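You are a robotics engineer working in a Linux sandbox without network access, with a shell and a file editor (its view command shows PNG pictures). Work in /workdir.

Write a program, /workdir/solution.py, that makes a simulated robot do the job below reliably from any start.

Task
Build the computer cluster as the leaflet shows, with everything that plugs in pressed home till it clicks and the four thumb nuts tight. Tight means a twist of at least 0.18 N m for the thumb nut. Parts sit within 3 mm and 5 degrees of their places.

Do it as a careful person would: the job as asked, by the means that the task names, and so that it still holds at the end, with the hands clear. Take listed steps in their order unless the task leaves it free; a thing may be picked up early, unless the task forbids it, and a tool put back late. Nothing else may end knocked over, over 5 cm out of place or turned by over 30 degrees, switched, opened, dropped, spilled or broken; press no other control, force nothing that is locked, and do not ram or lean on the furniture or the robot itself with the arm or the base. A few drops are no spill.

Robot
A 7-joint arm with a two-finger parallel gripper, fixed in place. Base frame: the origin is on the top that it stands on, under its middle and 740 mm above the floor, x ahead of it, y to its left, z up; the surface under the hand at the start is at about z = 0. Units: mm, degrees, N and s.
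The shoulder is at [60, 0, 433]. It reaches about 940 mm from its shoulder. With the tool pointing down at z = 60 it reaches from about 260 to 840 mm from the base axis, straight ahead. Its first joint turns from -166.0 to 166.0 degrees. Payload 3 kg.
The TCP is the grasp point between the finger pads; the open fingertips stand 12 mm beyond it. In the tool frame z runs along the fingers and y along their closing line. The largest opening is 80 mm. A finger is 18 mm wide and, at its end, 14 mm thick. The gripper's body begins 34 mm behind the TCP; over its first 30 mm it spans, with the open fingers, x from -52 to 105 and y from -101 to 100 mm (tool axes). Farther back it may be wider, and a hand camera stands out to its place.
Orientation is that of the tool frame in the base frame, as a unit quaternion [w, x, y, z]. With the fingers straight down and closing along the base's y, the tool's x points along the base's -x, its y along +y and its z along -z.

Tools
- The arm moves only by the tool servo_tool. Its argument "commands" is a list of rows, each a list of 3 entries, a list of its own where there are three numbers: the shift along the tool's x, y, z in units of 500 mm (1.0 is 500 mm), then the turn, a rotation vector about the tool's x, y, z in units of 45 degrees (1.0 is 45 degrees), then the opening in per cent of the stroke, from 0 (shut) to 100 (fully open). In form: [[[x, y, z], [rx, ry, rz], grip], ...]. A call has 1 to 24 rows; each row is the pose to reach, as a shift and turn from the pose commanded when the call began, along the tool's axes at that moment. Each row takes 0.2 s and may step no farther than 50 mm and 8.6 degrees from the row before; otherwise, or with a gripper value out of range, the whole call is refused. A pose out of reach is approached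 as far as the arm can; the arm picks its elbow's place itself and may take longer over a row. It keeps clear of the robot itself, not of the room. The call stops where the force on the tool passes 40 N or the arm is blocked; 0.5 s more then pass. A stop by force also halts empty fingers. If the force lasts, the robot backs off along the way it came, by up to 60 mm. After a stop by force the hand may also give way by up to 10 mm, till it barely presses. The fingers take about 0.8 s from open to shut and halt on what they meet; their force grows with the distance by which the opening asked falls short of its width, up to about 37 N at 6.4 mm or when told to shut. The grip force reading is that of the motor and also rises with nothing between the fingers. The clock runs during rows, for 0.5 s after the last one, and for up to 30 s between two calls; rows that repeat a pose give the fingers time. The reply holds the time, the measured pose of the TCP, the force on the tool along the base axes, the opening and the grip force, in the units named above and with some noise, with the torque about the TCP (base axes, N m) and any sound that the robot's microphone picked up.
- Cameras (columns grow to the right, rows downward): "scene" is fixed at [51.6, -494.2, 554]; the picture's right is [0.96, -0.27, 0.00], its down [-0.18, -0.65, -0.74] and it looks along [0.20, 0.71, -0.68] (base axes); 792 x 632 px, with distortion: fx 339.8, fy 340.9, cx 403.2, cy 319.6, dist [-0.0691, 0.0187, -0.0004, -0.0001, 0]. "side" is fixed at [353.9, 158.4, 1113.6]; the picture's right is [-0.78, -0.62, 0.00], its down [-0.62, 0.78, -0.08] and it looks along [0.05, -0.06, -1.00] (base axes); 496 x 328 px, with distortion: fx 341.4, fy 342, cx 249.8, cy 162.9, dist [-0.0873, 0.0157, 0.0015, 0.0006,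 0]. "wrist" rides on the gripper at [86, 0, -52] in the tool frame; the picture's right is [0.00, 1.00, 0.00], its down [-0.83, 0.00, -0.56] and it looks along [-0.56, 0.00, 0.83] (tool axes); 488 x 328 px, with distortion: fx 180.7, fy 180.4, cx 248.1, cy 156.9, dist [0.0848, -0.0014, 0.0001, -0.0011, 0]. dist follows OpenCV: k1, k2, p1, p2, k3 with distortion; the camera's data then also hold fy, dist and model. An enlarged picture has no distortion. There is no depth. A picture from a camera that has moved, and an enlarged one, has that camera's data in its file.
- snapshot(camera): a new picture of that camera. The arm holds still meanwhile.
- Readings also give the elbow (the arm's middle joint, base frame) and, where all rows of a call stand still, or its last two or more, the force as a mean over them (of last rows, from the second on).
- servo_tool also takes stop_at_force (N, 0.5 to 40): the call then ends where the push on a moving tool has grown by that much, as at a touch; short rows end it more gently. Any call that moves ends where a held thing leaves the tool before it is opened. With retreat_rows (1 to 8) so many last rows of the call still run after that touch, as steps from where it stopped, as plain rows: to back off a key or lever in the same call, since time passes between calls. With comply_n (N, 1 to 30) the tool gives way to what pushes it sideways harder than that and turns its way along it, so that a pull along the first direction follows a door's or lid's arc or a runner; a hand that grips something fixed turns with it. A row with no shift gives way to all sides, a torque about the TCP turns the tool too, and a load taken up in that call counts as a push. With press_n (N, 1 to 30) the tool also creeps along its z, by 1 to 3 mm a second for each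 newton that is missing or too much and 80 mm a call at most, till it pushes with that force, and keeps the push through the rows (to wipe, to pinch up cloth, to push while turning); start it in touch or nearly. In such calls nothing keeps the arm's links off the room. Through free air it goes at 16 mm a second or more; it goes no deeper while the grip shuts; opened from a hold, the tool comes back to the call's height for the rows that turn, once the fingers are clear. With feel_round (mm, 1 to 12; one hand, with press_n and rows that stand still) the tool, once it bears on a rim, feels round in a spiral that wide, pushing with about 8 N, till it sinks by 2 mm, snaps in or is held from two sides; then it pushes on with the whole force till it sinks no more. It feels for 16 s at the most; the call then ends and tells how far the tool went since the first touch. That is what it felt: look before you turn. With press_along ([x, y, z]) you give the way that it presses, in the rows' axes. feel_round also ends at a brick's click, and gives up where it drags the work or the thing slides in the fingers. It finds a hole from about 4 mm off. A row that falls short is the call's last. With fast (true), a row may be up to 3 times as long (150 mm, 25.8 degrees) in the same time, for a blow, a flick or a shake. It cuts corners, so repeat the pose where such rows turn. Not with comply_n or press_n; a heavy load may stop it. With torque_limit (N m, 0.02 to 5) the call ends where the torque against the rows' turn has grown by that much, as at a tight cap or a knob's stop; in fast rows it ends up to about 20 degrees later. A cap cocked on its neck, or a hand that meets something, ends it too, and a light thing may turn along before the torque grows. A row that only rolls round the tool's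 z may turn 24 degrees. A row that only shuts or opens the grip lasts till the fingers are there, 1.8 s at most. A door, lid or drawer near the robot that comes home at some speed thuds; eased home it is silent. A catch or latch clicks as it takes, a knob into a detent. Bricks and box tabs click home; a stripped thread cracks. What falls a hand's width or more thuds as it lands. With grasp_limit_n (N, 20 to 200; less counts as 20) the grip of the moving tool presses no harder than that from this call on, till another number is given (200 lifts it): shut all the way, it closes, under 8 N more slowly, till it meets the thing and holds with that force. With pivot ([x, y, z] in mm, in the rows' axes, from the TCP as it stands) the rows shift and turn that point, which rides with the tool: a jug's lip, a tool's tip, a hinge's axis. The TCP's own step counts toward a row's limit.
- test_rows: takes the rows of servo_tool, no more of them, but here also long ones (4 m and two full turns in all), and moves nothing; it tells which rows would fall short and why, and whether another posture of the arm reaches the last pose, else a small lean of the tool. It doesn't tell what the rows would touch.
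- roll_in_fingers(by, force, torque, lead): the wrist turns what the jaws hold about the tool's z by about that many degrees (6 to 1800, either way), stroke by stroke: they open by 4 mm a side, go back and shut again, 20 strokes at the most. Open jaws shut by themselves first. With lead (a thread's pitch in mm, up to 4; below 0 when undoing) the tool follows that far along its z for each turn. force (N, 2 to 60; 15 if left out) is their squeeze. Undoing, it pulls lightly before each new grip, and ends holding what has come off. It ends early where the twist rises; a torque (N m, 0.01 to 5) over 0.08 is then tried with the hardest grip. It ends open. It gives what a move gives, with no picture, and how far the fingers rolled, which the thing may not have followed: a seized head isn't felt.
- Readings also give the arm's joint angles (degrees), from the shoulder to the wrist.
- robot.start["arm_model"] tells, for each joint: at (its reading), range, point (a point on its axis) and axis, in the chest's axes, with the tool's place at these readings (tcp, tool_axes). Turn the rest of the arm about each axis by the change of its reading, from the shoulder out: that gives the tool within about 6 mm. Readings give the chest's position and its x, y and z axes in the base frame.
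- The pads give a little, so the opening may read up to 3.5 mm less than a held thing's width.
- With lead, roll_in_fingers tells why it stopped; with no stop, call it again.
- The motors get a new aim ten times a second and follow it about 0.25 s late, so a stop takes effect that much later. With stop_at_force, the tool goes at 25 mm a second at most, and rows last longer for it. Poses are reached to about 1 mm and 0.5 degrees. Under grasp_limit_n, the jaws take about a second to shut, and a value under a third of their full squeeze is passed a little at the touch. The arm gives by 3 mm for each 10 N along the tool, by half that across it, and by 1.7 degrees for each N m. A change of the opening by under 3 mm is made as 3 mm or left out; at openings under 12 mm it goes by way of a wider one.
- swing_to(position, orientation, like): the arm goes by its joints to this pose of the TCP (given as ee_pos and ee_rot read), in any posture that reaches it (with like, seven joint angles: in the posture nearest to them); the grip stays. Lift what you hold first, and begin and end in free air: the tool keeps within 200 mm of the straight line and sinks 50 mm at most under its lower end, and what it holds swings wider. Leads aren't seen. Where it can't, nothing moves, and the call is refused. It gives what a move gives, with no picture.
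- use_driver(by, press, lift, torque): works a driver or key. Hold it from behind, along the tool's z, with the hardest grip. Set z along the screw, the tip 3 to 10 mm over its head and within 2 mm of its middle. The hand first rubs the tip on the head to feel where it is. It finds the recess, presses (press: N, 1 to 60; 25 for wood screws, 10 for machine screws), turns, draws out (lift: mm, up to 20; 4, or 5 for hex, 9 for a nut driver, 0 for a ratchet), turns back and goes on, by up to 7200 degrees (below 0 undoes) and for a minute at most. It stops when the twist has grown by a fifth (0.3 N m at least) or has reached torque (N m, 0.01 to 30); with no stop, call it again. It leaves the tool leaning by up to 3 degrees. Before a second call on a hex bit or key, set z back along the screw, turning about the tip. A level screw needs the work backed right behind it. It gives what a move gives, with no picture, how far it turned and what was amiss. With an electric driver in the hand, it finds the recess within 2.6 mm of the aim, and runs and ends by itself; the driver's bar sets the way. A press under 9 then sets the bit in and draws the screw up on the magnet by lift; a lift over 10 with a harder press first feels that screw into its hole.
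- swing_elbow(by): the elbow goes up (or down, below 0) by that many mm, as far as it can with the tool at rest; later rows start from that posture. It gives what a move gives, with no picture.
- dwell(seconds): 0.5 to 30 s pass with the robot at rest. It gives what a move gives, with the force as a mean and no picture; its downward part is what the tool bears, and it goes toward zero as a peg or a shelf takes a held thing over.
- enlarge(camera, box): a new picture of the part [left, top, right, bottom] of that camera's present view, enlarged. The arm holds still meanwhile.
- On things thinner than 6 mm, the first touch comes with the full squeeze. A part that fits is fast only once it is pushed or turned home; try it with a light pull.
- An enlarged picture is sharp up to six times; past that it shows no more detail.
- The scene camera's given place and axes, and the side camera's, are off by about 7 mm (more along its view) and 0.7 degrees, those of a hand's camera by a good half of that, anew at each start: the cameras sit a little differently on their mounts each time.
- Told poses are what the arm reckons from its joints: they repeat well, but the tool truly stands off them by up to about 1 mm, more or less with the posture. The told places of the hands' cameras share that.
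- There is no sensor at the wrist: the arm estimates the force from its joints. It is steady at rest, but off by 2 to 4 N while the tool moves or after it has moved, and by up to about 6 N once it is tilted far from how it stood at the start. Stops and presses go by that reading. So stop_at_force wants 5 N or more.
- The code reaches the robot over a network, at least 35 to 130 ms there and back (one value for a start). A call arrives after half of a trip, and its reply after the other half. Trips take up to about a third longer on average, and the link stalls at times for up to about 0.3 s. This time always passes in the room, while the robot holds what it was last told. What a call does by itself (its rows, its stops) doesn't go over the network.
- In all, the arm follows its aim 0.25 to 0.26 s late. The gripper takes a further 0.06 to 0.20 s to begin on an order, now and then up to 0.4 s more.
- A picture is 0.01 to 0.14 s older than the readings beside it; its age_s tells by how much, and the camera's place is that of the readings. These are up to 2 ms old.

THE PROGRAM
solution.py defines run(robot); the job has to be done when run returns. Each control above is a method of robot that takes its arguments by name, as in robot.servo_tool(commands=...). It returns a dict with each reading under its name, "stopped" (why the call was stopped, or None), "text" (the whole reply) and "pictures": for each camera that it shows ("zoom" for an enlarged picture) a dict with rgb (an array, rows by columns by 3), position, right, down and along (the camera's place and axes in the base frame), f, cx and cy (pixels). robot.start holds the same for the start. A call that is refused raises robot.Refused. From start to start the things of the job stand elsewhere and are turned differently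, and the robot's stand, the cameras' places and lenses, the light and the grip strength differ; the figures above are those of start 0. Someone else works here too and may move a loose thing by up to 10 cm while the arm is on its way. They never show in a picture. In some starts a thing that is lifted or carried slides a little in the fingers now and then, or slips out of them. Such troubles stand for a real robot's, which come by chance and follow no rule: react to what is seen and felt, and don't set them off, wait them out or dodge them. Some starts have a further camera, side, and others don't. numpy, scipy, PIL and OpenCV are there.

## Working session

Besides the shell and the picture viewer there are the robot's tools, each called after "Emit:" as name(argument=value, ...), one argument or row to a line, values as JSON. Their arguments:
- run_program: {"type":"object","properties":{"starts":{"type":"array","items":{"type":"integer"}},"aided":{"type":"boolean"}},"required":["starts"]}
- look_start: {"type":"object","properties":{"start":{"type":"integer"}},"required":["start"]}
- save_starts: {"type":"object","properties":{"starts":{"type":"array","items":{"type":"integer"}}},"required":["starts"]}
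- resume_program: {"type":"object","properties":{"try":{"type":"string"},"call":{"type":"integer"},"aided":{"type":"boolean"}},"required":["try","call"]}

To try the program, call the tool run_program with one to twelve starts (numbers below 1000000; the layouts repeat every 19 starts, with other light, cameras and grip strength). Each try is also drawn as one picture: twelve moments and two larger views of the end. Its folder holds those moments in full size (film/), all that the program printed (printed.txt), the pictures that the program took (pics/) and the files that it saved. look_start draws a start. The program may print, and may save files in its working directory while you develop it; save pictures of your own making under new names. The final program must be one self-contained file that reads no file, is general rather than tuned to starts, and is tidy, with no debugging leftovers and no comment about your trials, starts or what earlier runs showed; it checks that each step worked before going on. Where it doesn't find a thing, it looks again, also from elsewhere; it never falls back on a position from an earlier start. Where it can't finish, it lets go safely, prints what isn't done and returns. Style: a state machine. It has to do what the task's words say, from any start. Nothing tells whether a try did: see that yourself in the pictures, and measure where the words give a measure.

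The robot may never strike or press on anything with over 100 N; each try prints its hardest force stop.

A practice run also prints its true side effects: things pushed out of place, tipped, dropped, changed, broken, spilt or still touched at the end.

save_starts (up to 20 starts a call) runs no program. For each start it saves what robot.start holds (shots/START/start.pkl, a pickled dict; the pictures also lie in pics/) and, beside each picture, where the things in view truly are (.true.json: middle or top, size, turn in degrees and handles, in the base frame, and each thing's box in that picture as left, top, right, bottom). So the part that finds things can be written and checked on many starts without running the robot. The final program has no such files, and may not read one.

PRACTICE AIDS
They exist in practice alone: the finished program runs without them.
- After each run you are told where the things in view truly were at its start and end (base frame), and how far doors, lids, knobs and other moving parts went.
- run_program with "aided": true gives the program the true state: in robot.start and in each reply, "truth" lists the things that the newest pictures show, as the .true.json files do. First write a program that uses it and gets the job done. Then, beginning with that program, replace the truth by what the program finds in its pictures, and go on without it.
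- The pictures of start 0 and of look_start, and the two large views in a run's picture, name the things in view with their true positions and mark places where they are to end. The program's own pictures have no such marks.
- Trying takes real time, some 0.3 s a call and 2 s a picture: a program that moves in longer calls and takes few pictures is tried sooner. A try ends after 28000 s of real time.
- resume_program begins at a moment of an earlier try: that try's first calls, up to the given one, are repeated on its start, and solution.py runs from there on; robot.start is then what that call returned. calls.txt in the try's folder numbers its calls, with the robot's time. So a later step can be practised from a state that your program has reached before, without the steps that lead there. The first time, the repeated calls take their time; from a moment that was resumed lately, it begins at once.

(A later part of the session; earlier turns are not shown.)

```bash
cd /workdir/dev; cat p9_job.py
```

```text
# ----------------------------------------------------------------------------- the job

STOCK = [{"deck": 1}, {"base": 1}, {"card tray": 1}, {"power tray": 1}, *({colour: 1} for colour in CARD_COLOURS),
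         {"nut": 4}, {"fuse": 1}, {"drive": 4, "power": 1}, {"spacer": 4}]
SPACER_FOOT = BOARD_SEAT + BOARD_TOP
DECK_FOOT = SPACER_FOOT + 60
NUT_FOOT = DECK_FOOT + DECK_TOP
STATIONS = [[(x, -170) for x in (300, 0, -300)], [(x, -330) for x in (-450, -150, 150, 450)], [(x, 0) for x in (480, 280, -280, -480)]]
LOOKOUTS = [(400, 100, 0), (350, -250, 0), (250, 400, 0)]
PITCH, THREAD_START, RUN_DOWN, TIGHT = 1.0, 7.0, 2250, 0.2
LAST_JOINT = np.eye(7)[6]
ROLL_READING = "joints allow a turn about the tool's z of"
PATIENCE = 60


def leaflet_steps(room):
    """The steps in their order, each a list of a kind of part and its site."""
    def socket(kind, place):
        return kind, Site("goal", board, shift(*place, SOCKET_TOP) @ alike(kind), -MODELS[kind].lo[2])

    def on_studs(kind, at):
        return kind, Site("goal", base, at @ alike(kind), STUD_TOP - at[2, 3], roll=15 * (kind == "nut"))

    (base,), (board,) = room.of("base"), room.of("board")
    side = max(HALF_TURNS, key=lambda side: (base.at @ side)[:, 1] @ room.table[:, 1])
    return [[on_studs("board", side @ shift(z=BOARD_SEAT))],
            [socket(colour, place) for colour, place in CARD_SOCKETS.items()],
            [socket("drive", place) for place in DRIVE_SOCKETS],
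            [socket("fuse", FUSE_SOCKET)], [socket("power", POWER_SOCKET)],
            [on_studs("spacer", shift(*stud, SPACER_FOOT)) for stud in STUDS],
            [on_studs("deck", shift(z=DECK_FOOT))],
            [on_studs("nut", shift(*stud, NUT_FOOT)) for stud in STUDS]]


class Builder(Worker):
    """The state machine. Each state is a method that gives the next one."""

    def __init__(self, robot):
        super().__init__(robot)
        self.steps, self.thing, self.goals, self.move, self.stop = [], None, [], None, None
        self.calibrated, self.first_views, self.lost, self.crowd, self.flaws = False, [], [], [], []
        self.surveys, self.searches, self.attempts, self.misses, self.troubles, self.balks = 0, 0, 0, 0, 0, Counter()

    def run(self, state):
        while state:
            mark(self, state)
            try:
                state = state()
            except (Fault, self.robot.Refused) as fault:
                log('FAULT', fault)
                self.troubles += 1
                state = self.recover if self.troubles < PATIENCE + 20 else None
        self.report()

    # --- learning where things are

    def rise(self):
        self.glide(moved(self.tool, 100 * EZ))
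        return self.choose

    def balance(self, views):
        self.white = table_colour(views)
        for view in views:
            view.prepare(self.white, self.room.hidden)
        return views

    def find_leaflet(self):
        """The leaflet shows where the table is."""
        self.first_views = self.survey(np.array(LOOKOUTS[self.troubles % len(LOOKOUTS)]), 2, self.room.places(25), 2000)
        if not self.first_views or not self.find({"leaflet": 1}, self.balance(self.first_views)):
            raise Fault("the leaflet was not seen")
        self.room.guess_table()
        return self.choose

    def survey_table(self):
        """Pictures of the whole table, from other stations each time."""
        stations = STATIONS[self.surveys % len(STATIONS)]
        self.surveys += 1
        return [view for station in stations for view in self.survey(carry(self.room.table, [*station, 0]), 5, self.room.places(25))]

    def take_stock(self):
        """Finds the board, calibrates the camera on it, and then finds all the rest."""
        self.room.things = self.room.of("stand", "leaflet")
        views = self.balance(self.survey_table())
        for view in views:
            view.discount(self.room.things)
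        if not any(map(self.calibrate, sightings("board", [UPRIGHT], self.room.places, views, 1))):
            raise Fault("the board was not seen well")
        self.calibrated = True
        for view in views + self.first_views:
            view.aim(self.mount)
        leaflet, = self.room.of("leaflet")
        for _ in range(2):
            leaflet.at = judged("leaflet", leaflet.at, self.first_views, []).at
            log('leaflet', leaflet.at[:3, 3], heading(leaflet.at[:, 0]), judged("leaflet", leaflet.at, self.first_views, []).score)
        leaflet.doubt, self.first_views = DOUBT / 2, []
        self.room.guess_table()
        self.room.fit_table(views)
        for wanted in STOCK:
            self.find(wanted, views, 2 if "spacer" in wanted else 1)
        return self.choose

    def missing(self):
        """How many things of each kind aren't known."""
        return sum(map(Counter, STOCK), Counter(board=1)) - Counter(thing.kind for thing in self.room.things)

    def search_table(self):
        self.searches += 1
        views = self.survey_table()
        for kind, count in self.missing().items():
            self.find({kind: count}, views, len(rests_of(kind)))
        return self.choose

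    def search_near(self):
        """Looks for a thing round where it was last. One that is fixed and doesn't show elsewhere is still there."""
        def places(step):
            found = self.room.places(step)
            return found[np.linalg.norm((found - middle)[:, :2], axis=1) < 190]

        thing = self.lost[-1]
        middle, aside = thing.middle, 90 * unit(np.cross(EZ, thing.middle - self.chain.shoulder))
        views = [view for station in (middle - aside, middle + aside) for view in self.survey(station, 5, places(25))]
        self.lost.pop()
        keep(f'near {thing.kind}', views, [thing])
        if not self.find({thing.kind: 1}, views, len(rests_of(thing.kind)), places) and not thing.loose:
            self.absent.remove(thing)
            self.room.things.append(thing)
            thing.doubt = 0.0
        return self.choose

    def lose(self, thing):
        """Takes a thing out of the room. If it was really seen there, it will be looked for near by."""
        self.room.things.remove(thing)
        self.absent.append(thing)
        self.lost += [thing] * int(thing.score > FAIR or not thing.loose)
        self.troubles += 1

    def inspect(self):
        if not self.look_closely(self.thing):
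            self.lose(self.thing)
        return self.choose

    # --- deciding

    def open_sites(self):
        """For each step that is not done, what is left of it."""
        filled = [thing.site for thing in self.room.things + self.absent]
        return [left for step in self.steps for left in [[(kind, site) for kind, site in step if site not in filled]] if left]

    def choose(self):
        """Finds what to do next: to look for something, or to move a part of the present step or what is in its way."""
        room = self.room
        if self.steps and not self.open_sites() or self.troubles > PATIENCE:
            return self.finish
        if not self.calibrated:
            return self.take_stock if room.of("leaflet") else self.find_leaflet
        if self.lost:
            return self.search_near
        self.thing = next((thing for thing in room.things if thing.loose and thing.score < 0.55), None)
        if self.thing:
            return self.inspect
        if self.missing() and self.surveys < 2:
            return self.search_table
        parts = []
        if room.of("base") and room.of("board"):
            if not self.steps:
                self.steps = leaflet_steps(room)
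                self.crowd = [thing for thing in room.near(room.of("base")[0], 70) if thing.loose and thing.kind != "board"]
            if self.crowd:
                return self.clear_base
            parts = [thing for thing in room.of(*dict(self.open_sites()[0])) if thing.loose]
            parts.sort(key=lambda part: (len(part.failed) // 2, not part.site, len(room.over(part)), -part.moves, part.doubt, -part.score))
            state = next(filter(None, map(self.prepare, parts)), None)
            if state:
                return state
        if self.missing() and self.searches < len(STATIONS):
            return self.search_table
        self.thing = next((thing for thing in room.things if thing.doubt and thing.kind not in ("stand", "leaflet")), None)
        return self.inspect if self.thing else next(filter(None, map(self.prepare_drag, parts)), self.uncover)

    def clear_base(self):
        """Before building, gets a part away from the base if the cluster would leave no room to take it."""
        thing = self.crowd[-1]
        if thing in self.room.things and thing.moves < 3 and cornered(self.room, thing, self.q):
            log('CORNERED', thing.kind, thing.middle)
            state = self.prepare(thing, aside=True) or self.prepare_drag(thing)
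            if state:
                return state
        self.crowd.pop()
        return self.choose

    def prepare_drag(self, thing):
        self.thing, self.move = thing, not thing.site and thing.drags < 8 and plan_drag(self.room, thing, self.q)
        return self.drag if self.move else None

    def drag(self):
        """Drags a part that can't be taken where it lies some way aside."""
        thing, ((above, _, start, *_, end), q) = self.thing, self.move
        log('DRAG', thing.kind, start[:3, 2:].T, (end - start)[:3, 3])
        thing.drags += 1
        self.set_jaws(0)
        self.travel(above, q)
        if not self.glide(moved(start, 3 * EZ), 10, stop_at_force=8)["stopped"]:
            self.press(8, 8)
            self.glide(moved(self.tool, (end - start)[:3, 3]), 5, press_n=8, press_along=self.downward())
            thing.at = moved(thing.at, (self.tool - start)[:3, 3] * [1, 1, 0])
        self.glide(moved(self.tool, HOVER / 2 * EZ), 15)
        self.distrust([thing, *self.room.near(thing, 20)])
        return self.choose

    def uncover(self):
        """While something is missing, moves the things that lie highest, as it may be under them."""
        covers = [thing for thing in self.room.things if thing.loose and not thing.moves and not thing.site and self.missing()]
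        covers.sort(key=lambda thing: -np.sort(thing.corners[:, 2])[3])
        state = next(filter(None, (self.prepare(thing, aside=True) for thing in covers[:4])), None)
        self.searches = len(STATIONS) - 1
        return state or self.finish

    def prepare(self, thing, waiting=(), aside=False):
        """The state that gets a thing on its way, or first deals with what hinders that. None if there is none."""
        room, waiting = self.room, (*waiting, thing)
        if thing.doubt:
            self.thing = thing
            return self.inspect
        for other in room.over(thing):
            state = other not in waiting and self.prepare(other, waiting)
            if state:
                return state
        goals = [] if aside else [site for kind, site in self.open_sites()[0] if kind == thing.kind][:1]
        while len(waiting) < 7:
            move = next_move(room, thing, goals, self.q, waiting)
            if not move:
                break
            host = move.stops[1].site.host
            if host and room.uppermost(host).doubt:
                return self.prepare(room.uppermost(host))
            blockers = [other for stop in move.stops for other in stop.blockers]
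            if not blockers:
                self.thing, self.goals, self.move = thing, goals, move
                return self.pick
            state = self.prepare(blockers[0], waiting)
            if state:
                return state
            waiting += (blockers[0],)
        return None

    # --- moving a thing

    def hover(self, at, grip, height):
        tool = at @ grip
        return moved(tool, way_up(tool) * height)

    def pick(self):
        thing, (_, grip, self.width, (start, self.stop)) = self.thing, self.move
        log('PICK', thing.kind, describe(self.move))
        thing.at, self.attempts, self.misses = start.at, 0, 0
        thing.failed.append(grip)
        self.set_jaws(self.width + 2 * PLAY)
        self.travel(self.hover(thing.at, grip, HOVER), start.q)
        at, support = self.glance(thing, (2, 2, 0.3, 0.3, 0.3, 2))
        if support < 0.33 or np.linalg.norm(carry(at, thing.model.middle) - thing.middle) > 3.5:
            raise Fault(f"the {thing.kind} is not where it was")
        self.settle(self.hover(at, grip, 22), stop_at_force=10)
        if self.glide(at @ grip, rest=1, stop_at_force=10)["stopped"] and apart(self.tool, at @ grip)[0] < 5:
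            self.glide(self.hover(at, grip, 1), 2, 1, stop_at_force=10)
        if apart(self.tool, at @ grip)[0] > 2.5:
            raise Fault(f"the fingers did not get round the {thing.kind}")
        off = twist(inverse(at @ grip) @ self.tool)
        log('at grip', off)
        self.set_jaws(0)
        self.distrust(self.room.near(thing, 4))
        thing.site, self.load = None, (thing, grip @ untwist(off * [1, 0, 1, 0, 1, 0]))
        if abs(self.opening - self.width + 1) > 3:
            raise Fault(f"the fingers did not close on the {thing.kind}")
        self.note_load(self.load_picture(), 0.05)
        return self.lift

    def lift(self):
        self.glide(moved(self.tool, way_up(self.tool) * HOVER), 10)
        view = self.load_picture()
        slid = self.track_load(view)
        self.note_load(view)
        return self.replan if slid else self.bring

    def distrust(self, things):
        for thing in things:
            thing.doubt = DOUBT if thing.loose else thing.doubt

    def replan(self):
        """Finds where the thing in the hand can go as it is held now; after some attempts it is only put down."""
        thing, grip = self.load
        self.attempts += 1
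        sure = not any(self.room.uppermost(site.host).doubt for site in self.goals)
        goals = self.goals if sure and self.attempts < 5 and self.troubles <= PATIENCE else []
        move = next_move(self.room, thing, goals, self.q, self.room.things, Grips([grip], [self.width], [0.0], [0]))
        if not move or self.attempts > 7:
            self.stop = Stop(Site("table", None, []), moved(thing.at, -thing.corners[:, 2].min() * EZ), self.q, [])
            return self.put_down
        self.stop, = move.stops
        log('REPLAN', thing.kind, describe(move))
        return self.bring

    def bring(self):
        site = self.stop.site
        self.travel(self.hover(self.stop.at, self.load[1], site.depth + HOVER), self.stop.q)
        if site.host:
            return self.align
        return self.replan if self.track_load() and self.attempts < 7 else self.put_down

    def put_down(self):
        thing, grip = self.load
        if not self.glide(self.hover(self.stop.at, grip, 8), 20, stop_at_force=8)["stopped"]:
            self.glide(self.hover(self.stop.at, grip, -0.5 - 15 * bool(thing.doubt)), 2, stop_at_force=6)
        if thing.kind in FURNITURE and self.standoff() > 3:
            self.press(10, 24)
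        thing.moves += 1
        return self.release

    def align(self):
        """Closes in on the site, with the load and the host in the same camera's view."""
        room, thing, site = self.room, self.load[0], self.stop.site
        plate, doubt = room.uppermost(site.host), (1.5, 1.5, 0.4, 0.1, 0.1, 0.5)
        local = min(site.local, key=lambda local: np.abs(site.host.at @ local - self.stop.at).sum())
        span = np.maximum(thing.model.hi - thing.model.middle, 30) + 10
        for height in (25, 4):
            self.settle(site.host.at @ local @ shift(z=site.depth + height) @ self.load[1], stop_at_force=10)
            if self.track_load():
                return self.replan
            around = carry(site.host.at @ local, lattice([-span[0], span[0]], [-span[1], span[1]], [0, site.depth]))
            view, spot = self.picture_of(around), around.mean(0)
            if height > 20:
                at, support = self.match(plate, view, spot, doubt, aside=4)
                if support < 0.43 and self.balks[site] < 2:
                    self.balks[site] += 1
                    plate.doubt = DOUBT
                    raise Fault(f"the {plate.kind} is not where it was")
                room.shift(plate, at if support > 0.4 else plate.at)
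            if height < 20 or plate is not site.host:
                at, support = self.match(site.host, view, spot, doubt, 1.5)
                room.shift(site.host, at if support > 0.4 else site.host.at)
        self.stop = self.stop._replace(at=site.host.at @ local)
        return self.insert

    def standoff(self):
        """How high the load is above its site."""
        log('   standoff', twist(inverse(self.stop.at) @ self.tool @ inverse(self.load[1]))[:3], self.reply['force'])
        return (inverse(self.stop.at) @ self.tool @ inverse(self.load[1]))[2, 3]

    def clicked(self):
        return any(sound in self.reply.get("heard", "") for sound in ("snap", "click"))

    def insert(self):
        """Lowers the load into its site, feels for the opening if it meets the rim, and presses a plug home."""
        (thing, grip), site = self.load, self.stop.site
        plug = site.use == "goal" and thing.kind in PLUGS
        rim = 2.5 if plug else THREAD_START if thing.kind == "nut" else 1.5
        self.settle(self.stop.at @ shift(z=site.depth + 2) @ grip, stop_at_force=10)
        self.glide(self.stop.at @ grip, 2, stop_at_force=6)
        self.check_load()
        if self.standoff() > rim:
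            self.press(28 if plug else 10, 4, feel_round=3)
            log('felt', self.reply.get('the tool went since the first touch'))
        if thing.kind in FURNITURE and rim < self.standoff() < site.depth - 5:
            self.press(8, 24)
        for force in (26, 30) * plug:
            if not self.clicked() and -2 < self.standoff() < site.depth - 1:
                self.press(force, 12)
        self.check_load()
        home = self.clicked() if plug else self.standoff() < rim + 0.5
        if site.use == "holder":
            self.track_load()
        if not home or thing.doubt:
            self.misses += 1
            self.glide(moved(self.tool, (site.depth + 30) * EZ), 5)
            self.room.uppermost(site.host).doubt = DOUBT * (self.misses > 1)
            thing.doubt = DOUBT if self.misses > 1 else thing.doubt
            raise Fault(f"the {thing.kind} did not go in")
        thing.site = site
        return self.tighten if thing.kind == "nut" else self.release

    def roll_room(self, way):
        """How far the last joint alone can roll the hand, one way or the other."""
        rolls, told = np.arange(5, 330, 5), np.max(way * np.array(self.reply.get(ROLL_READING, (90, -90))))
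        q = self.q + way * np.outer(rolls, LAST_JOINT)
        things = [thing for thing in self.room.things if thing.root is not self.load[0].root]
        gaps = self.room.hand_gaps(self.chain.tool(q), self.width + 2 * PLAY, things, 12)
        free = np.min([gaps.pop(None) + 15, self.chain.margin(q), told - rolls, *gaps.values()], axis=0) >= 3
        return way * rolls[free.cumprod() > 0].max(initial=5)

    def tighten(self):
        """Runs the nut down by strokes of the last joint, and turns on till three strokes in a row meet the twist at once."""
        def twirl(roll, turned):
            if not self.swing(axis @ turn(EZ, roll) @ shift(z=min(turned / 360 * PITCH, height)), q + roll * LAST_JOINT, 0):
                ends[int(roll > 0)] *= 0.8

        q, height, ends, turned, stalls = self.q, self.standoff(), [self.roll_room(-1), self.roll_room(1)], 0.0, 0
        axis = pointing(np.r_[(self.tool @ inverse(self.load[1]))[:2, 3], self.tool[2, 3]], heading(-self.tool[:, 0]))
        log('ends', ends, self.reply.get(ROLL_READING))
        for _ in range(90):
            roll = self.q[6] - q[6]
            if turned < RUN_DOWN - 5:
                stroke = min(ends[1] - roll, RUN_DOWN - turned)
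                twirl(roll + stroke, turned + stroke)
                gained = self.q[6] - q[6] - roll
            else:
                gained = self.roll(min(ends[1] - roll, 60), torque_limit=TIGHT)
                stalls = stalls + 1 if self.reply["stopped"] and gained < 20 else 0
            turned += gained
            log('stroke', round(gained), round(turned), stalls, self.reply['torque'][2], self.reply['force'], self.tool[:3, 3] - axis[:3, 3])
            if stalls > 2 or turned > 1.5 * RUN_DOWN:
                break
            self.set_jaws(self.width + 2 * PLAY)
            twirl(max(ends[0], min(-60, ends[1] - RUN_DOWN + turned)), turned)
            self.set_jaws(0)
            self.check_load()
        self.flaws += ["a thumb nut did not come tight"] * (stalls < 3)
        return self.release

    def release(self):
        (thing, grip), site = self.load, self.stop.site
        thing.at, self.load = self.stop.at if thing.site else self.tool @ inverse(grip), None
        self.set_jaws(self.width + 2 * site.play)
        log('opened', twist(inverse(self.stop.at @ grip) @ self.tool)[:3], self.reply['force'])
        self.glide(moved(self.tool, way_up(self.tool) * (site.depth + HOVER)), 15)
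        thing.doubt = DOUBT if thing.loose or thing.kind in FURNITURE else 0.0
        if site.use == "holder":
            thing.at = thing.at @ shift(z=-DROP)
            at, support = self.glance(thing, (1.5, 1.5, 0.5, 1, 1, 2))
            plain = support > 0.5 and not self.attempts and abs(grip[1, 1]) > 0.9
            thing.at, thing.doubt = (at, 0.0) if plain else (thing.at, DOUBT)
        if any(kind == "deck" for step in self.open_sites()[:1] for kind, _ in step):
            self.room.of("board")[0].doubt = DOUBT
        if site.host and self.attempts < 4:
            thing.failed, self.searches = thing.failed[:-1], 0
        return self.choose

    def recover(self):
        """Backs away, and distrusts what was known of the thing in work."""
        if self.load and abs(self.opening - self.width + 1) > 3:
            thing, grip = self.load
            thing.at, thing.site, self.load = self.tool @ inverse(grip), None, None
            self.lose(thing)
            self.distrust(other for other in self.room.things if other.distance(thing.middle * [1, 1, 0]) < 60)
            self.set_jaws(max(self.opening, self.width) + 2 * PLAY)
        self.rise_to_air()
        if self.load:
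            self.track_load(doubt=3)
            return self.replan
        self.distrust([self.thing] if self.thing else [])
        return self.choose

    def finish(self):
        self.rise_to_air()

    def report(self):
        left = Counter(kind for step in self.open_sites() for kind, _ in step)
        flaws = self.flaws + [f"{count} x {kind} not built in" for kind, count in left.items()]
        flaws += ["the board or the base was not found"] * (not self.steps)
        print("Not done: " + "; ".join(flaws) if flaws else "The cluster is built.")


def run(robot):
    builder = Builder(robot)
    builder.run(builder.rise)
```

```bash
cd /workdir/dev; cat p7_arm.py p8_eyes.py
```

```text
# ----------------------------------------------------------------------------- the robot's controls

class Fault(Exception):
    """A step did not work."""


class Arm:
    """Sends the robot its orders and keeps its last readings."""

    def __init__(self, robot):
        self.robot, self.chain, self.grip = robot, Chain(robot.start), 100.0
        self.read(robot.start)
        self.lens = robot.start["pictures"]["wrist"]
        self.mount = np.eye(4)
        self.seat = inverse(self.tool) @ camera_of(self.lens)
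        self.still = True

    def read(self, reply):
        w, x, y, z = reply["ee_rot"]
        self.tool = pose(reply["ee_pos"], Rotation.from_quat([x, y, z, w]).as_matrix())
        self.q, self.opening = np.array(reply["joint angles"]), reply["grip_width"]
        self.reply, self.still = reply, False
        return reply

    def rows(self, twists, **how):
        commands = [[(v[:3] / 500).tolist(), (v[3:] / 45).tolist(), self.grip] for v in np.array(twists, float)]
        return self.read(self.robot.servo_tool(commands=commands, **how))

    def step(self, way, pace=40.0, rest=0, **how):
        """Moves straight by a twist in the tool's frame, pace mm to a row, and rests for some rows."""
        count = np.ceil(max(np.linalg.norm(way[:3]) / pace, np.linalg.norm(way[3:]) / min(8, pace / 2), 1))
        count = int(min(count, 24 - rest))
        return self.rows([way * min(k / count, 1) for k in range(1, count + rest + 1)], **how)

    def glide(self, goal, pace=40.0, rest=0, **how):
        return self.step(twist(inverse(self.tool) @ goal), pace, rest, **how)

    def settle(self, goal, **how):
        """Moves to a pose, and corrects what the servo leaves of the way."""
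        for _ in range(3):
            if np.all(np.array(apart(self.tool, goal)) < (0.15, 0.12)) or self.glide(goal, 20, 1, **how)["stopped"]:
                break

    def roll(self, degrees, **how):
        """Turns the hand about its own axis. Gives how far it turned."""
        before = self.tool
        self.step(np.r_[np.zeros(5), degrees], **how)
        return heading((inverse(before) @ self.tool)[:, 0])

    def wait(self, rows=1, **how):
        return self.rows(np.zeros((rows, 6)), **how)

    def downward(self):
        """Straight down, in the tool's axes."""
        return (-self.tool[2, :3]).tolist()

    def press(self, force, rows, **how):
        return self.wait(rows, press_n=force, press_along=self.downward(), **how)

    def set_jaws(self, opening, **how):
        self.grip = float(np.clip(100 * opening / STROKE, 0, 100))
        self.wait(2, **how)

    def swing(self, goal, q, splits=3):
        """Goes by the joints to a pose in a posture; a swing that is refused is tried in halves. Gives whether it went."""
        x, y, z, w = Rotation.from_matrix(goal[:3, :3]).as_quat()
        try:
            self.read(self.robot.swing_to(position=goal[:3, 3].tolist(), orientation=[w, x, y, z], like=q.tolist()))
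        except self.robot.Refused:
            middle = (self.q + q) / 2
            return splits > 0 and self.swing(self.chain.tool(middle), middle, splits - 1) and self.swing(goal, q, splits - 1)
        return not self.reply["stopped"] and apart(self.tool, goal)[0] < 10

    def pixel(self, points, tool):
        """Where points show in the camera's plain picture."""
        c = carry(inverse(tool @ self.seat @ self.mount), points)
        ray = c[..., :2] / np.maximum(c[..., 2:], 1)
        bulge = 1 + self.lens["dist"][0] * (ray * ray).sum(-1, keepdims=True)
        return ray * bulge * self.lens["f"] + [self.lens["cx"], self.lens["cy"]]

    def picture(self, pixel, zoom):
        """An enlarged picture round a pixel of the plain one."""
        if not self.still:
            self.wait()
        size = np.array(self.lens["rgb"].shape[1::-1])
        half = size / np.clip(zoom, 1.05, 6) / 2
        middle = np.clip(pixel, half, size - half)
        box = np.r_[middle - half, middle + half].round().astype(int).tolist()
        reply = self.robot.enlarge(camera="wrist", box=box)
        self.still = True
        return View(reply["pictures"]["zoom"], self.tool, self.opening, self.seat, self.mount)

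    def picture_of(self, points):
        """The closest picture that holds all these points."""
        pixels, size = self.pixel(points, self.tool), self.lens["rgb"].shape[1::-1]
        lo, hi = np.clip(pixels.min(0), 0, size), np.clip(pixels.max(0), 0, size)
        return self.picture((lo + hi) / 2, (size / (hi - lo + 6)).min())


# ----------------------------------------------------------------------------- going and looking

class Worker(Arm):
    """The arm in its room: it gets about and looks at things."""

    def __init__(self, robot):
        super().__init__(robot)
        self.room, self.white, self.absent = Room(self.chain), None, []
        self.load, self.imprint, self.width = None, None, 0.0

    def rise_to_air(self):
        rise = self.room.headroom(self.tool, self.opening, self.load)
        if rise:
            self.glide(moved(self.tool, rise * EZ), 15)
            self.check_load()

    def travel(self, goal, q):
        """Goes to a pose of the tool in some posture: straight up into free air, across by the joints, and straight down."""
        self.rise_to_air()
        drop = self.room.headroom(goal, self.opening, self.load)
        high = moved(goal, drop * EZ)
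        q = self.room.bent(q, [high])[0] if drop else q
        stops = self.room.route(self.q, q, self.opening, self.load)
        log('   travel', drop, stops and len(stops))
        for stop, tool in [(stop, self.chain.tool(stop)) for stop in (stops or [])[:-1]] + [(q, high)]:
            there = stops is not None and self.swing(tool, stop)
            self.check_load()
            if not there:
                self.room.refused = np.vstack([self.room.refused, stop])
                raise Fault("the arm did not get through")
        if drop and self.glide(goal, 15, stop_at_force=12)["stopped"]:
            raise Fault("the hand met something")

    def check_load(self):
        if self.load and self.opening < self.width - 4:
            raise Fault(f"the {self.load[0].kind} is not in the fingers")

    def picture(self, pixel, zoom):
        view = super().picture(pixel, zoom)
        view.prepare(self.white, self.room.hidden)
        return view

    def survey(self, station, tiles, places, reach=640):
        """Pictures of some places from high above a station, out to some reach; tiles of them fill the camera's width."""
        views, size = [], np.array(self.lens["rgb"].shape[1::-1])
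        out = (station - self.chain.shoulder) * [1, 1, 0]
        eye = self.chain.shoulder * [1, 1, 0] + unit(out) * np.clip(np.linalg.norm(out), 330, 520) + 530 * EZ
        tools = [pointing(0 * EZ, heading(out) + roll) for roll in (-95, 0, 95)]
        tools = np.array([moved(tool, eye - (tool @ self.seat)[:3, 3]) for tool in tools])
        tools = tools[np.argsort(np.linalg.norm(tools[:, :3, 0] - self.tool[:3, 0], axis=1))]
        places = places[~self.room.hidden(places, eye) & (np.linalg.norm((places - eye)[:, :2], axis=1) < reach)]
        pixels = np.array([self.pixel(places, tool) for tool in tools])
        aside = np.abs(pixels / size - [0.5, 0.4]).max(-1)
        for tool, row in zip(tools, aside):
            row += hand_at(STROKE).hides(carry(inverse(tool), places), self.seat[:3, 3], 4)
        covered = aside.min(0) > 0.5
        for k, tool in enumerate(tools):
            (q,), (cost,) = self.room.follow([[tool]], self.q)
            if cost == np.inf or (~covered & (aside.argmin(0) == k)).sum() < 3:
                continue
            self.travel(tool, q)
            for tile in lattice(*(spread(0, end, end / tiles) for end in size)):
                seen = (np.abs(pixels[k] - tile) <= size / tiles / 2).all(1) & (aside[k] < 1)
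                if (seen & ~covered & (aside.argmin(0) == k)).sum() > 2:
                    views.append(self.picture(tile, 0.94 * tiles))
                    covered |= seen
        return views

    def look_round(self, points, height, count):
        """Pictures of some points from several sides, the TCP about height away from them."""
        middle, views = points.mean(0), []
        tools = np.array([moved(lean @ pointing(height * EZ, yaw), middle) for lean in LEANS for yaw in range(0, 360, 45)])
        tools = tools[self.room.air(tools, self.opening, self.load) > 15]
        eyes = (tools @ self.seat)[:, :3, 3]
        cost = np.array([6 * self.room.hidden(points, eye).mean() for eye in eyes]) + 3 * (1 + tools[:, 2, 2])
        for _ in range(count):
            q, effort = self.room.follow(tools[:, None], self.q)
            best = np.argmin(cost + effort)
            if cost[best] + effort[best] == np.inf:
                raise Fault("no place to look from")
            self.travel(tools[best], q[best])
            views.append(self.picture_of(points))
            cost += np.array([max(0, 36 - angle(eye - middle, eyes[best] - middle)) / 6 for eye in eyes])
        return views

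    def calibrate(self, place):
        """Finds the board near a place and, from pictures of it, how the camera sits on its mount. Gives whether it did."""
        views = self.look_round(place + 135 * carry(np.array(SPINS), [EX])[:, 0], 250, 2)
        board = best_of([recognise("board", [UPRIGHT], place, [view], []) for view in views])
        keep('board', views, [board])
        log('board', board.middle, board.score)
        if board.score < FAINT:
            return False
        model, views = board.model, self.look_round(board.corners, 250, 4) + self.look_round(board.corners, 150, 4)
        for reach in (10.0, 3.0, 1.5):
            marks, fits = model.corners * [0.6, 0.6, 1], []
            for view in views:
                at = polish(model, board.at, [view], (reach / 2,) * 3 + (0.01, 0.01, reach / 5), 0.4 * reach) if reach > 5 else board.at
                at, support = fit(model, at, [view], (30, 30, 30, 1, 1, 30), min(reach, 4))
                fits.append((view.project(carry(at, marks)), support / view.scale(board.middle)))

            def errors(x):
                at, rows = board.at @ untwist(x[6:]), []
                for view, (pixels, weight) in zip(views, fits):
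                    view.aim(untwist(x[:6]))
                    rows += list(weight * (view.project(carry(at, marks)) - pixels).ravel())
                return np.r_[rows, x[:6] / [20, 20, 20, 2, 2, 2], 0.5 * carry(at, model.corners[::2])[:, 2]]

            x = least_squares(errors, np.r_[twist(self.mount), np.zeros(6)], loss="soft_l1", f_scale=0.2).x
            miss = np.median(np.abs(errors(x)))
            self.mount, board.at = untwist(x[:6]), board.at @ untwist(x[6:])
        log('calib', x[:6], miss, np.array([w * v.scale(board.middle) for v, (_, w) in zip(views, fits)]))
        self.room.things += [board] * int(miss < 0.4)
        return miss < 0.4

    def find(self, wanted, views, rests=1, places=None):
        """Adds to the room the things of some kinds that these pictures show; one that was absent is the same again."""
        room, places = self.room, places or self.room.places
        for view in views:
            view.discount(room.things)
        plates = [] if set(wanted) & set(FURNITURE) else room.things
        found = hunt(wanted, rests, lambda step: grounded(places(step), plates), views, room.things)
        for new in found:
            thing = next((old for old in self.absent if old.kind == new.kind), new)
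            self.absent = [old for old in self.absent if old is not thing]
            room.things.append(thing)
            sides = HALF_TURNS if thing.kind in ("base", "deck") else [UPRIGHT]
            room.shift(thing, min((new.at @ side for side in sides), key=lambda at: apart(at, thing.at)[1]))
            thing.score, thing.doubt = new.score, DOUBT
        return found

    def look_closely(self, thing):
        """Measures a thing anew from near by. Gives whether it is still about where it was believed to be."""
        kind, model, others = thing.kind, thing.model, self.room.but(thing)
        if kind in FURNITURE:
            views = self.look_round(thing.corners, 200, 3)
            scatter = (4, 4, 2, 1.5, 1.5, 2) if thing.loose else (5, 5, 0.01, 0.01, 0.01, 2.5)
        else:
            views = self.look_round(thing.middle + lattice([-1, 1], [-1, 1], [0]) * (model.radius + 12), 125, 2)
            scatter = (3, 3, 3, 5, 5, 5)
        for view in views:
            view.discount(others)
        if thing.site:
            at, support = fit(model, thing.at, views, (3, 3, 1, 1, 1, 2) if thing.loose else (9, 9, 1, 0.3, 0.3, 5), 3, self.room.near(thing, 20))
            keep(f'close {kind}', views, [Thing(kind, at)])
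            log('close in site', kind, round(support, 2), twist(inverse(thing.at) @ at))
            if support > (0.5 if thing.loose else 0.62):
                self.room.shift(thing, at)
                thing.doubt = 0.0
                return True
            thing.site = None if thing.loose else thing.site
        found = judged(kind, polish(model, thing.at, views, scatter, 2, lambda poses: oddness(kind, poses)), views, others)
        if found.score < SURE and thing.loose:
            found = best_of([found, recognise(kind, rests_of(kind), thing.middle, views, others)])
        found = best_of([found, *(judged(kind, at, views, others) for at in reversals(found))])
        keep(f'close {kind}', views, [found])
        log('close', kind, found.middle, round(found.score, 2), 'moved', np.array(apart(thing.at, found.at)), 'up', found.at[2])
        if found.score < (FAIR if thing.loose else 0.4):
            return False
        self.room.shift(thing, levelled(found))
        thing.doubt, thing.score = 0.0, max(found.score, SURE)
        return True

    def match(self, thing, view, spot, doubt, reach=2.5, aside=0.0):
        """The pose of a thing that best fits one picture round a spot, and how well; it may lie some mm aside."""
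        if self.load:
            self.load[0].at = self.tool @ inverse(self.load[1])
        covers = self.room.screens(thing, view.eye, spot)
        frame = pose(spot, thing.at[:3, :3] if thing.kind in FURNITURE else AXES)
        at, support = fit(thing.model, thing.at, [view], doubt, reach, covers, frame)
        for offset in lattice([-aside, 0, aside], [-aside, 0, aside], [0]):
            if offset.any() and support < 0.55:
                other, better = fit(thing.model, moved(thing.at, offset), [view], doubt, reach, covers, frame)
                at, support = (other, better) if better > support + 0.08 else (at, support)
        keep(f'glance {thing.kind}', [view], [Thing(thing.kind, at)] + ([self.load[0]] if self.load else []))
        log('glance', thing.kind, round(support, 2), carry(at @ inverse(thing.at), spot) - spot, twist(inverse(thing.at) @ at)[3:])
        return at, support

    def glance(self, thing, doubt):
        """The same, for a new picture of the whole thing from where the hand is."""
        return self.match(thing, self.picture_of(thing.corners), thing.middle, doubt)

    def load_picture(self):
        """A picture of the thing in the hand."""
        self.check_load()
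        thing, grip = self.load
        thing.at = self.tool @ inverse(grip)
        view = self.picture_of(thing.corners)
        view.prepare(self.white, None)
        return view

    def note_load(self, view, doubt=0.4):
        """Measures how the thing lies between the fingers, and notes how it looks there."""
        thing, before = self.load[0], self.load[0].at
        covers = self.room.screens(thing, view.eye, thing.middle)
        thing.at, support = fit(thing.model, thing.at, [view], doubt * np.array([1, 0.5, 1, 1, 3, 1]), 1.2, covers, self.tool)
        self.load, self.imprint = (thing, inverse(thing.at) @ self.tool), Imprint(thing.model, thing.at, view, covers)
        keep(f'note {thing.kind}', [view], [thing])
        log('note', thing.kind, round(support, 2), twist(inverse(self.tool) @ thing.at @ inverse(before) @ self.tool), self.opening)

    def track_load(self, view=None, doubt=1):
        """Follows the thing between the fingers. Gives whether it has slid; if it can't be followed it is in doubt."""
        view, thing = view or self.load_picture(), self.load[0]
        before, corners = thing.at, thing.corners
        at, likeness = self.imprint.find(thing.at, view, self.room.screens(thing, view.eye, thing.middle), doubt)
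        if likeness > 0.4:
            thing.at, self.load = at, (thing, inverse(at) @ self.tool)
        slid = np.linalg.norm(thing.corners - corners, axis=1).max() > 1.5 or (likeness <= 0.4 and not thing.doubt)
        thing.doubt = thing.doubt if likeness > 0.4 else DOUBT
        keep(f'load {thing.kind}', [view], [thing])
        log('load', thing.kind, round(likeness, 2), twist(inverse(self.tool) @ thing.at @ inverse(before) @ self.tool)[[0, 2, 4]], self.opening, 'SLID' * int(slid))
        return slid
```

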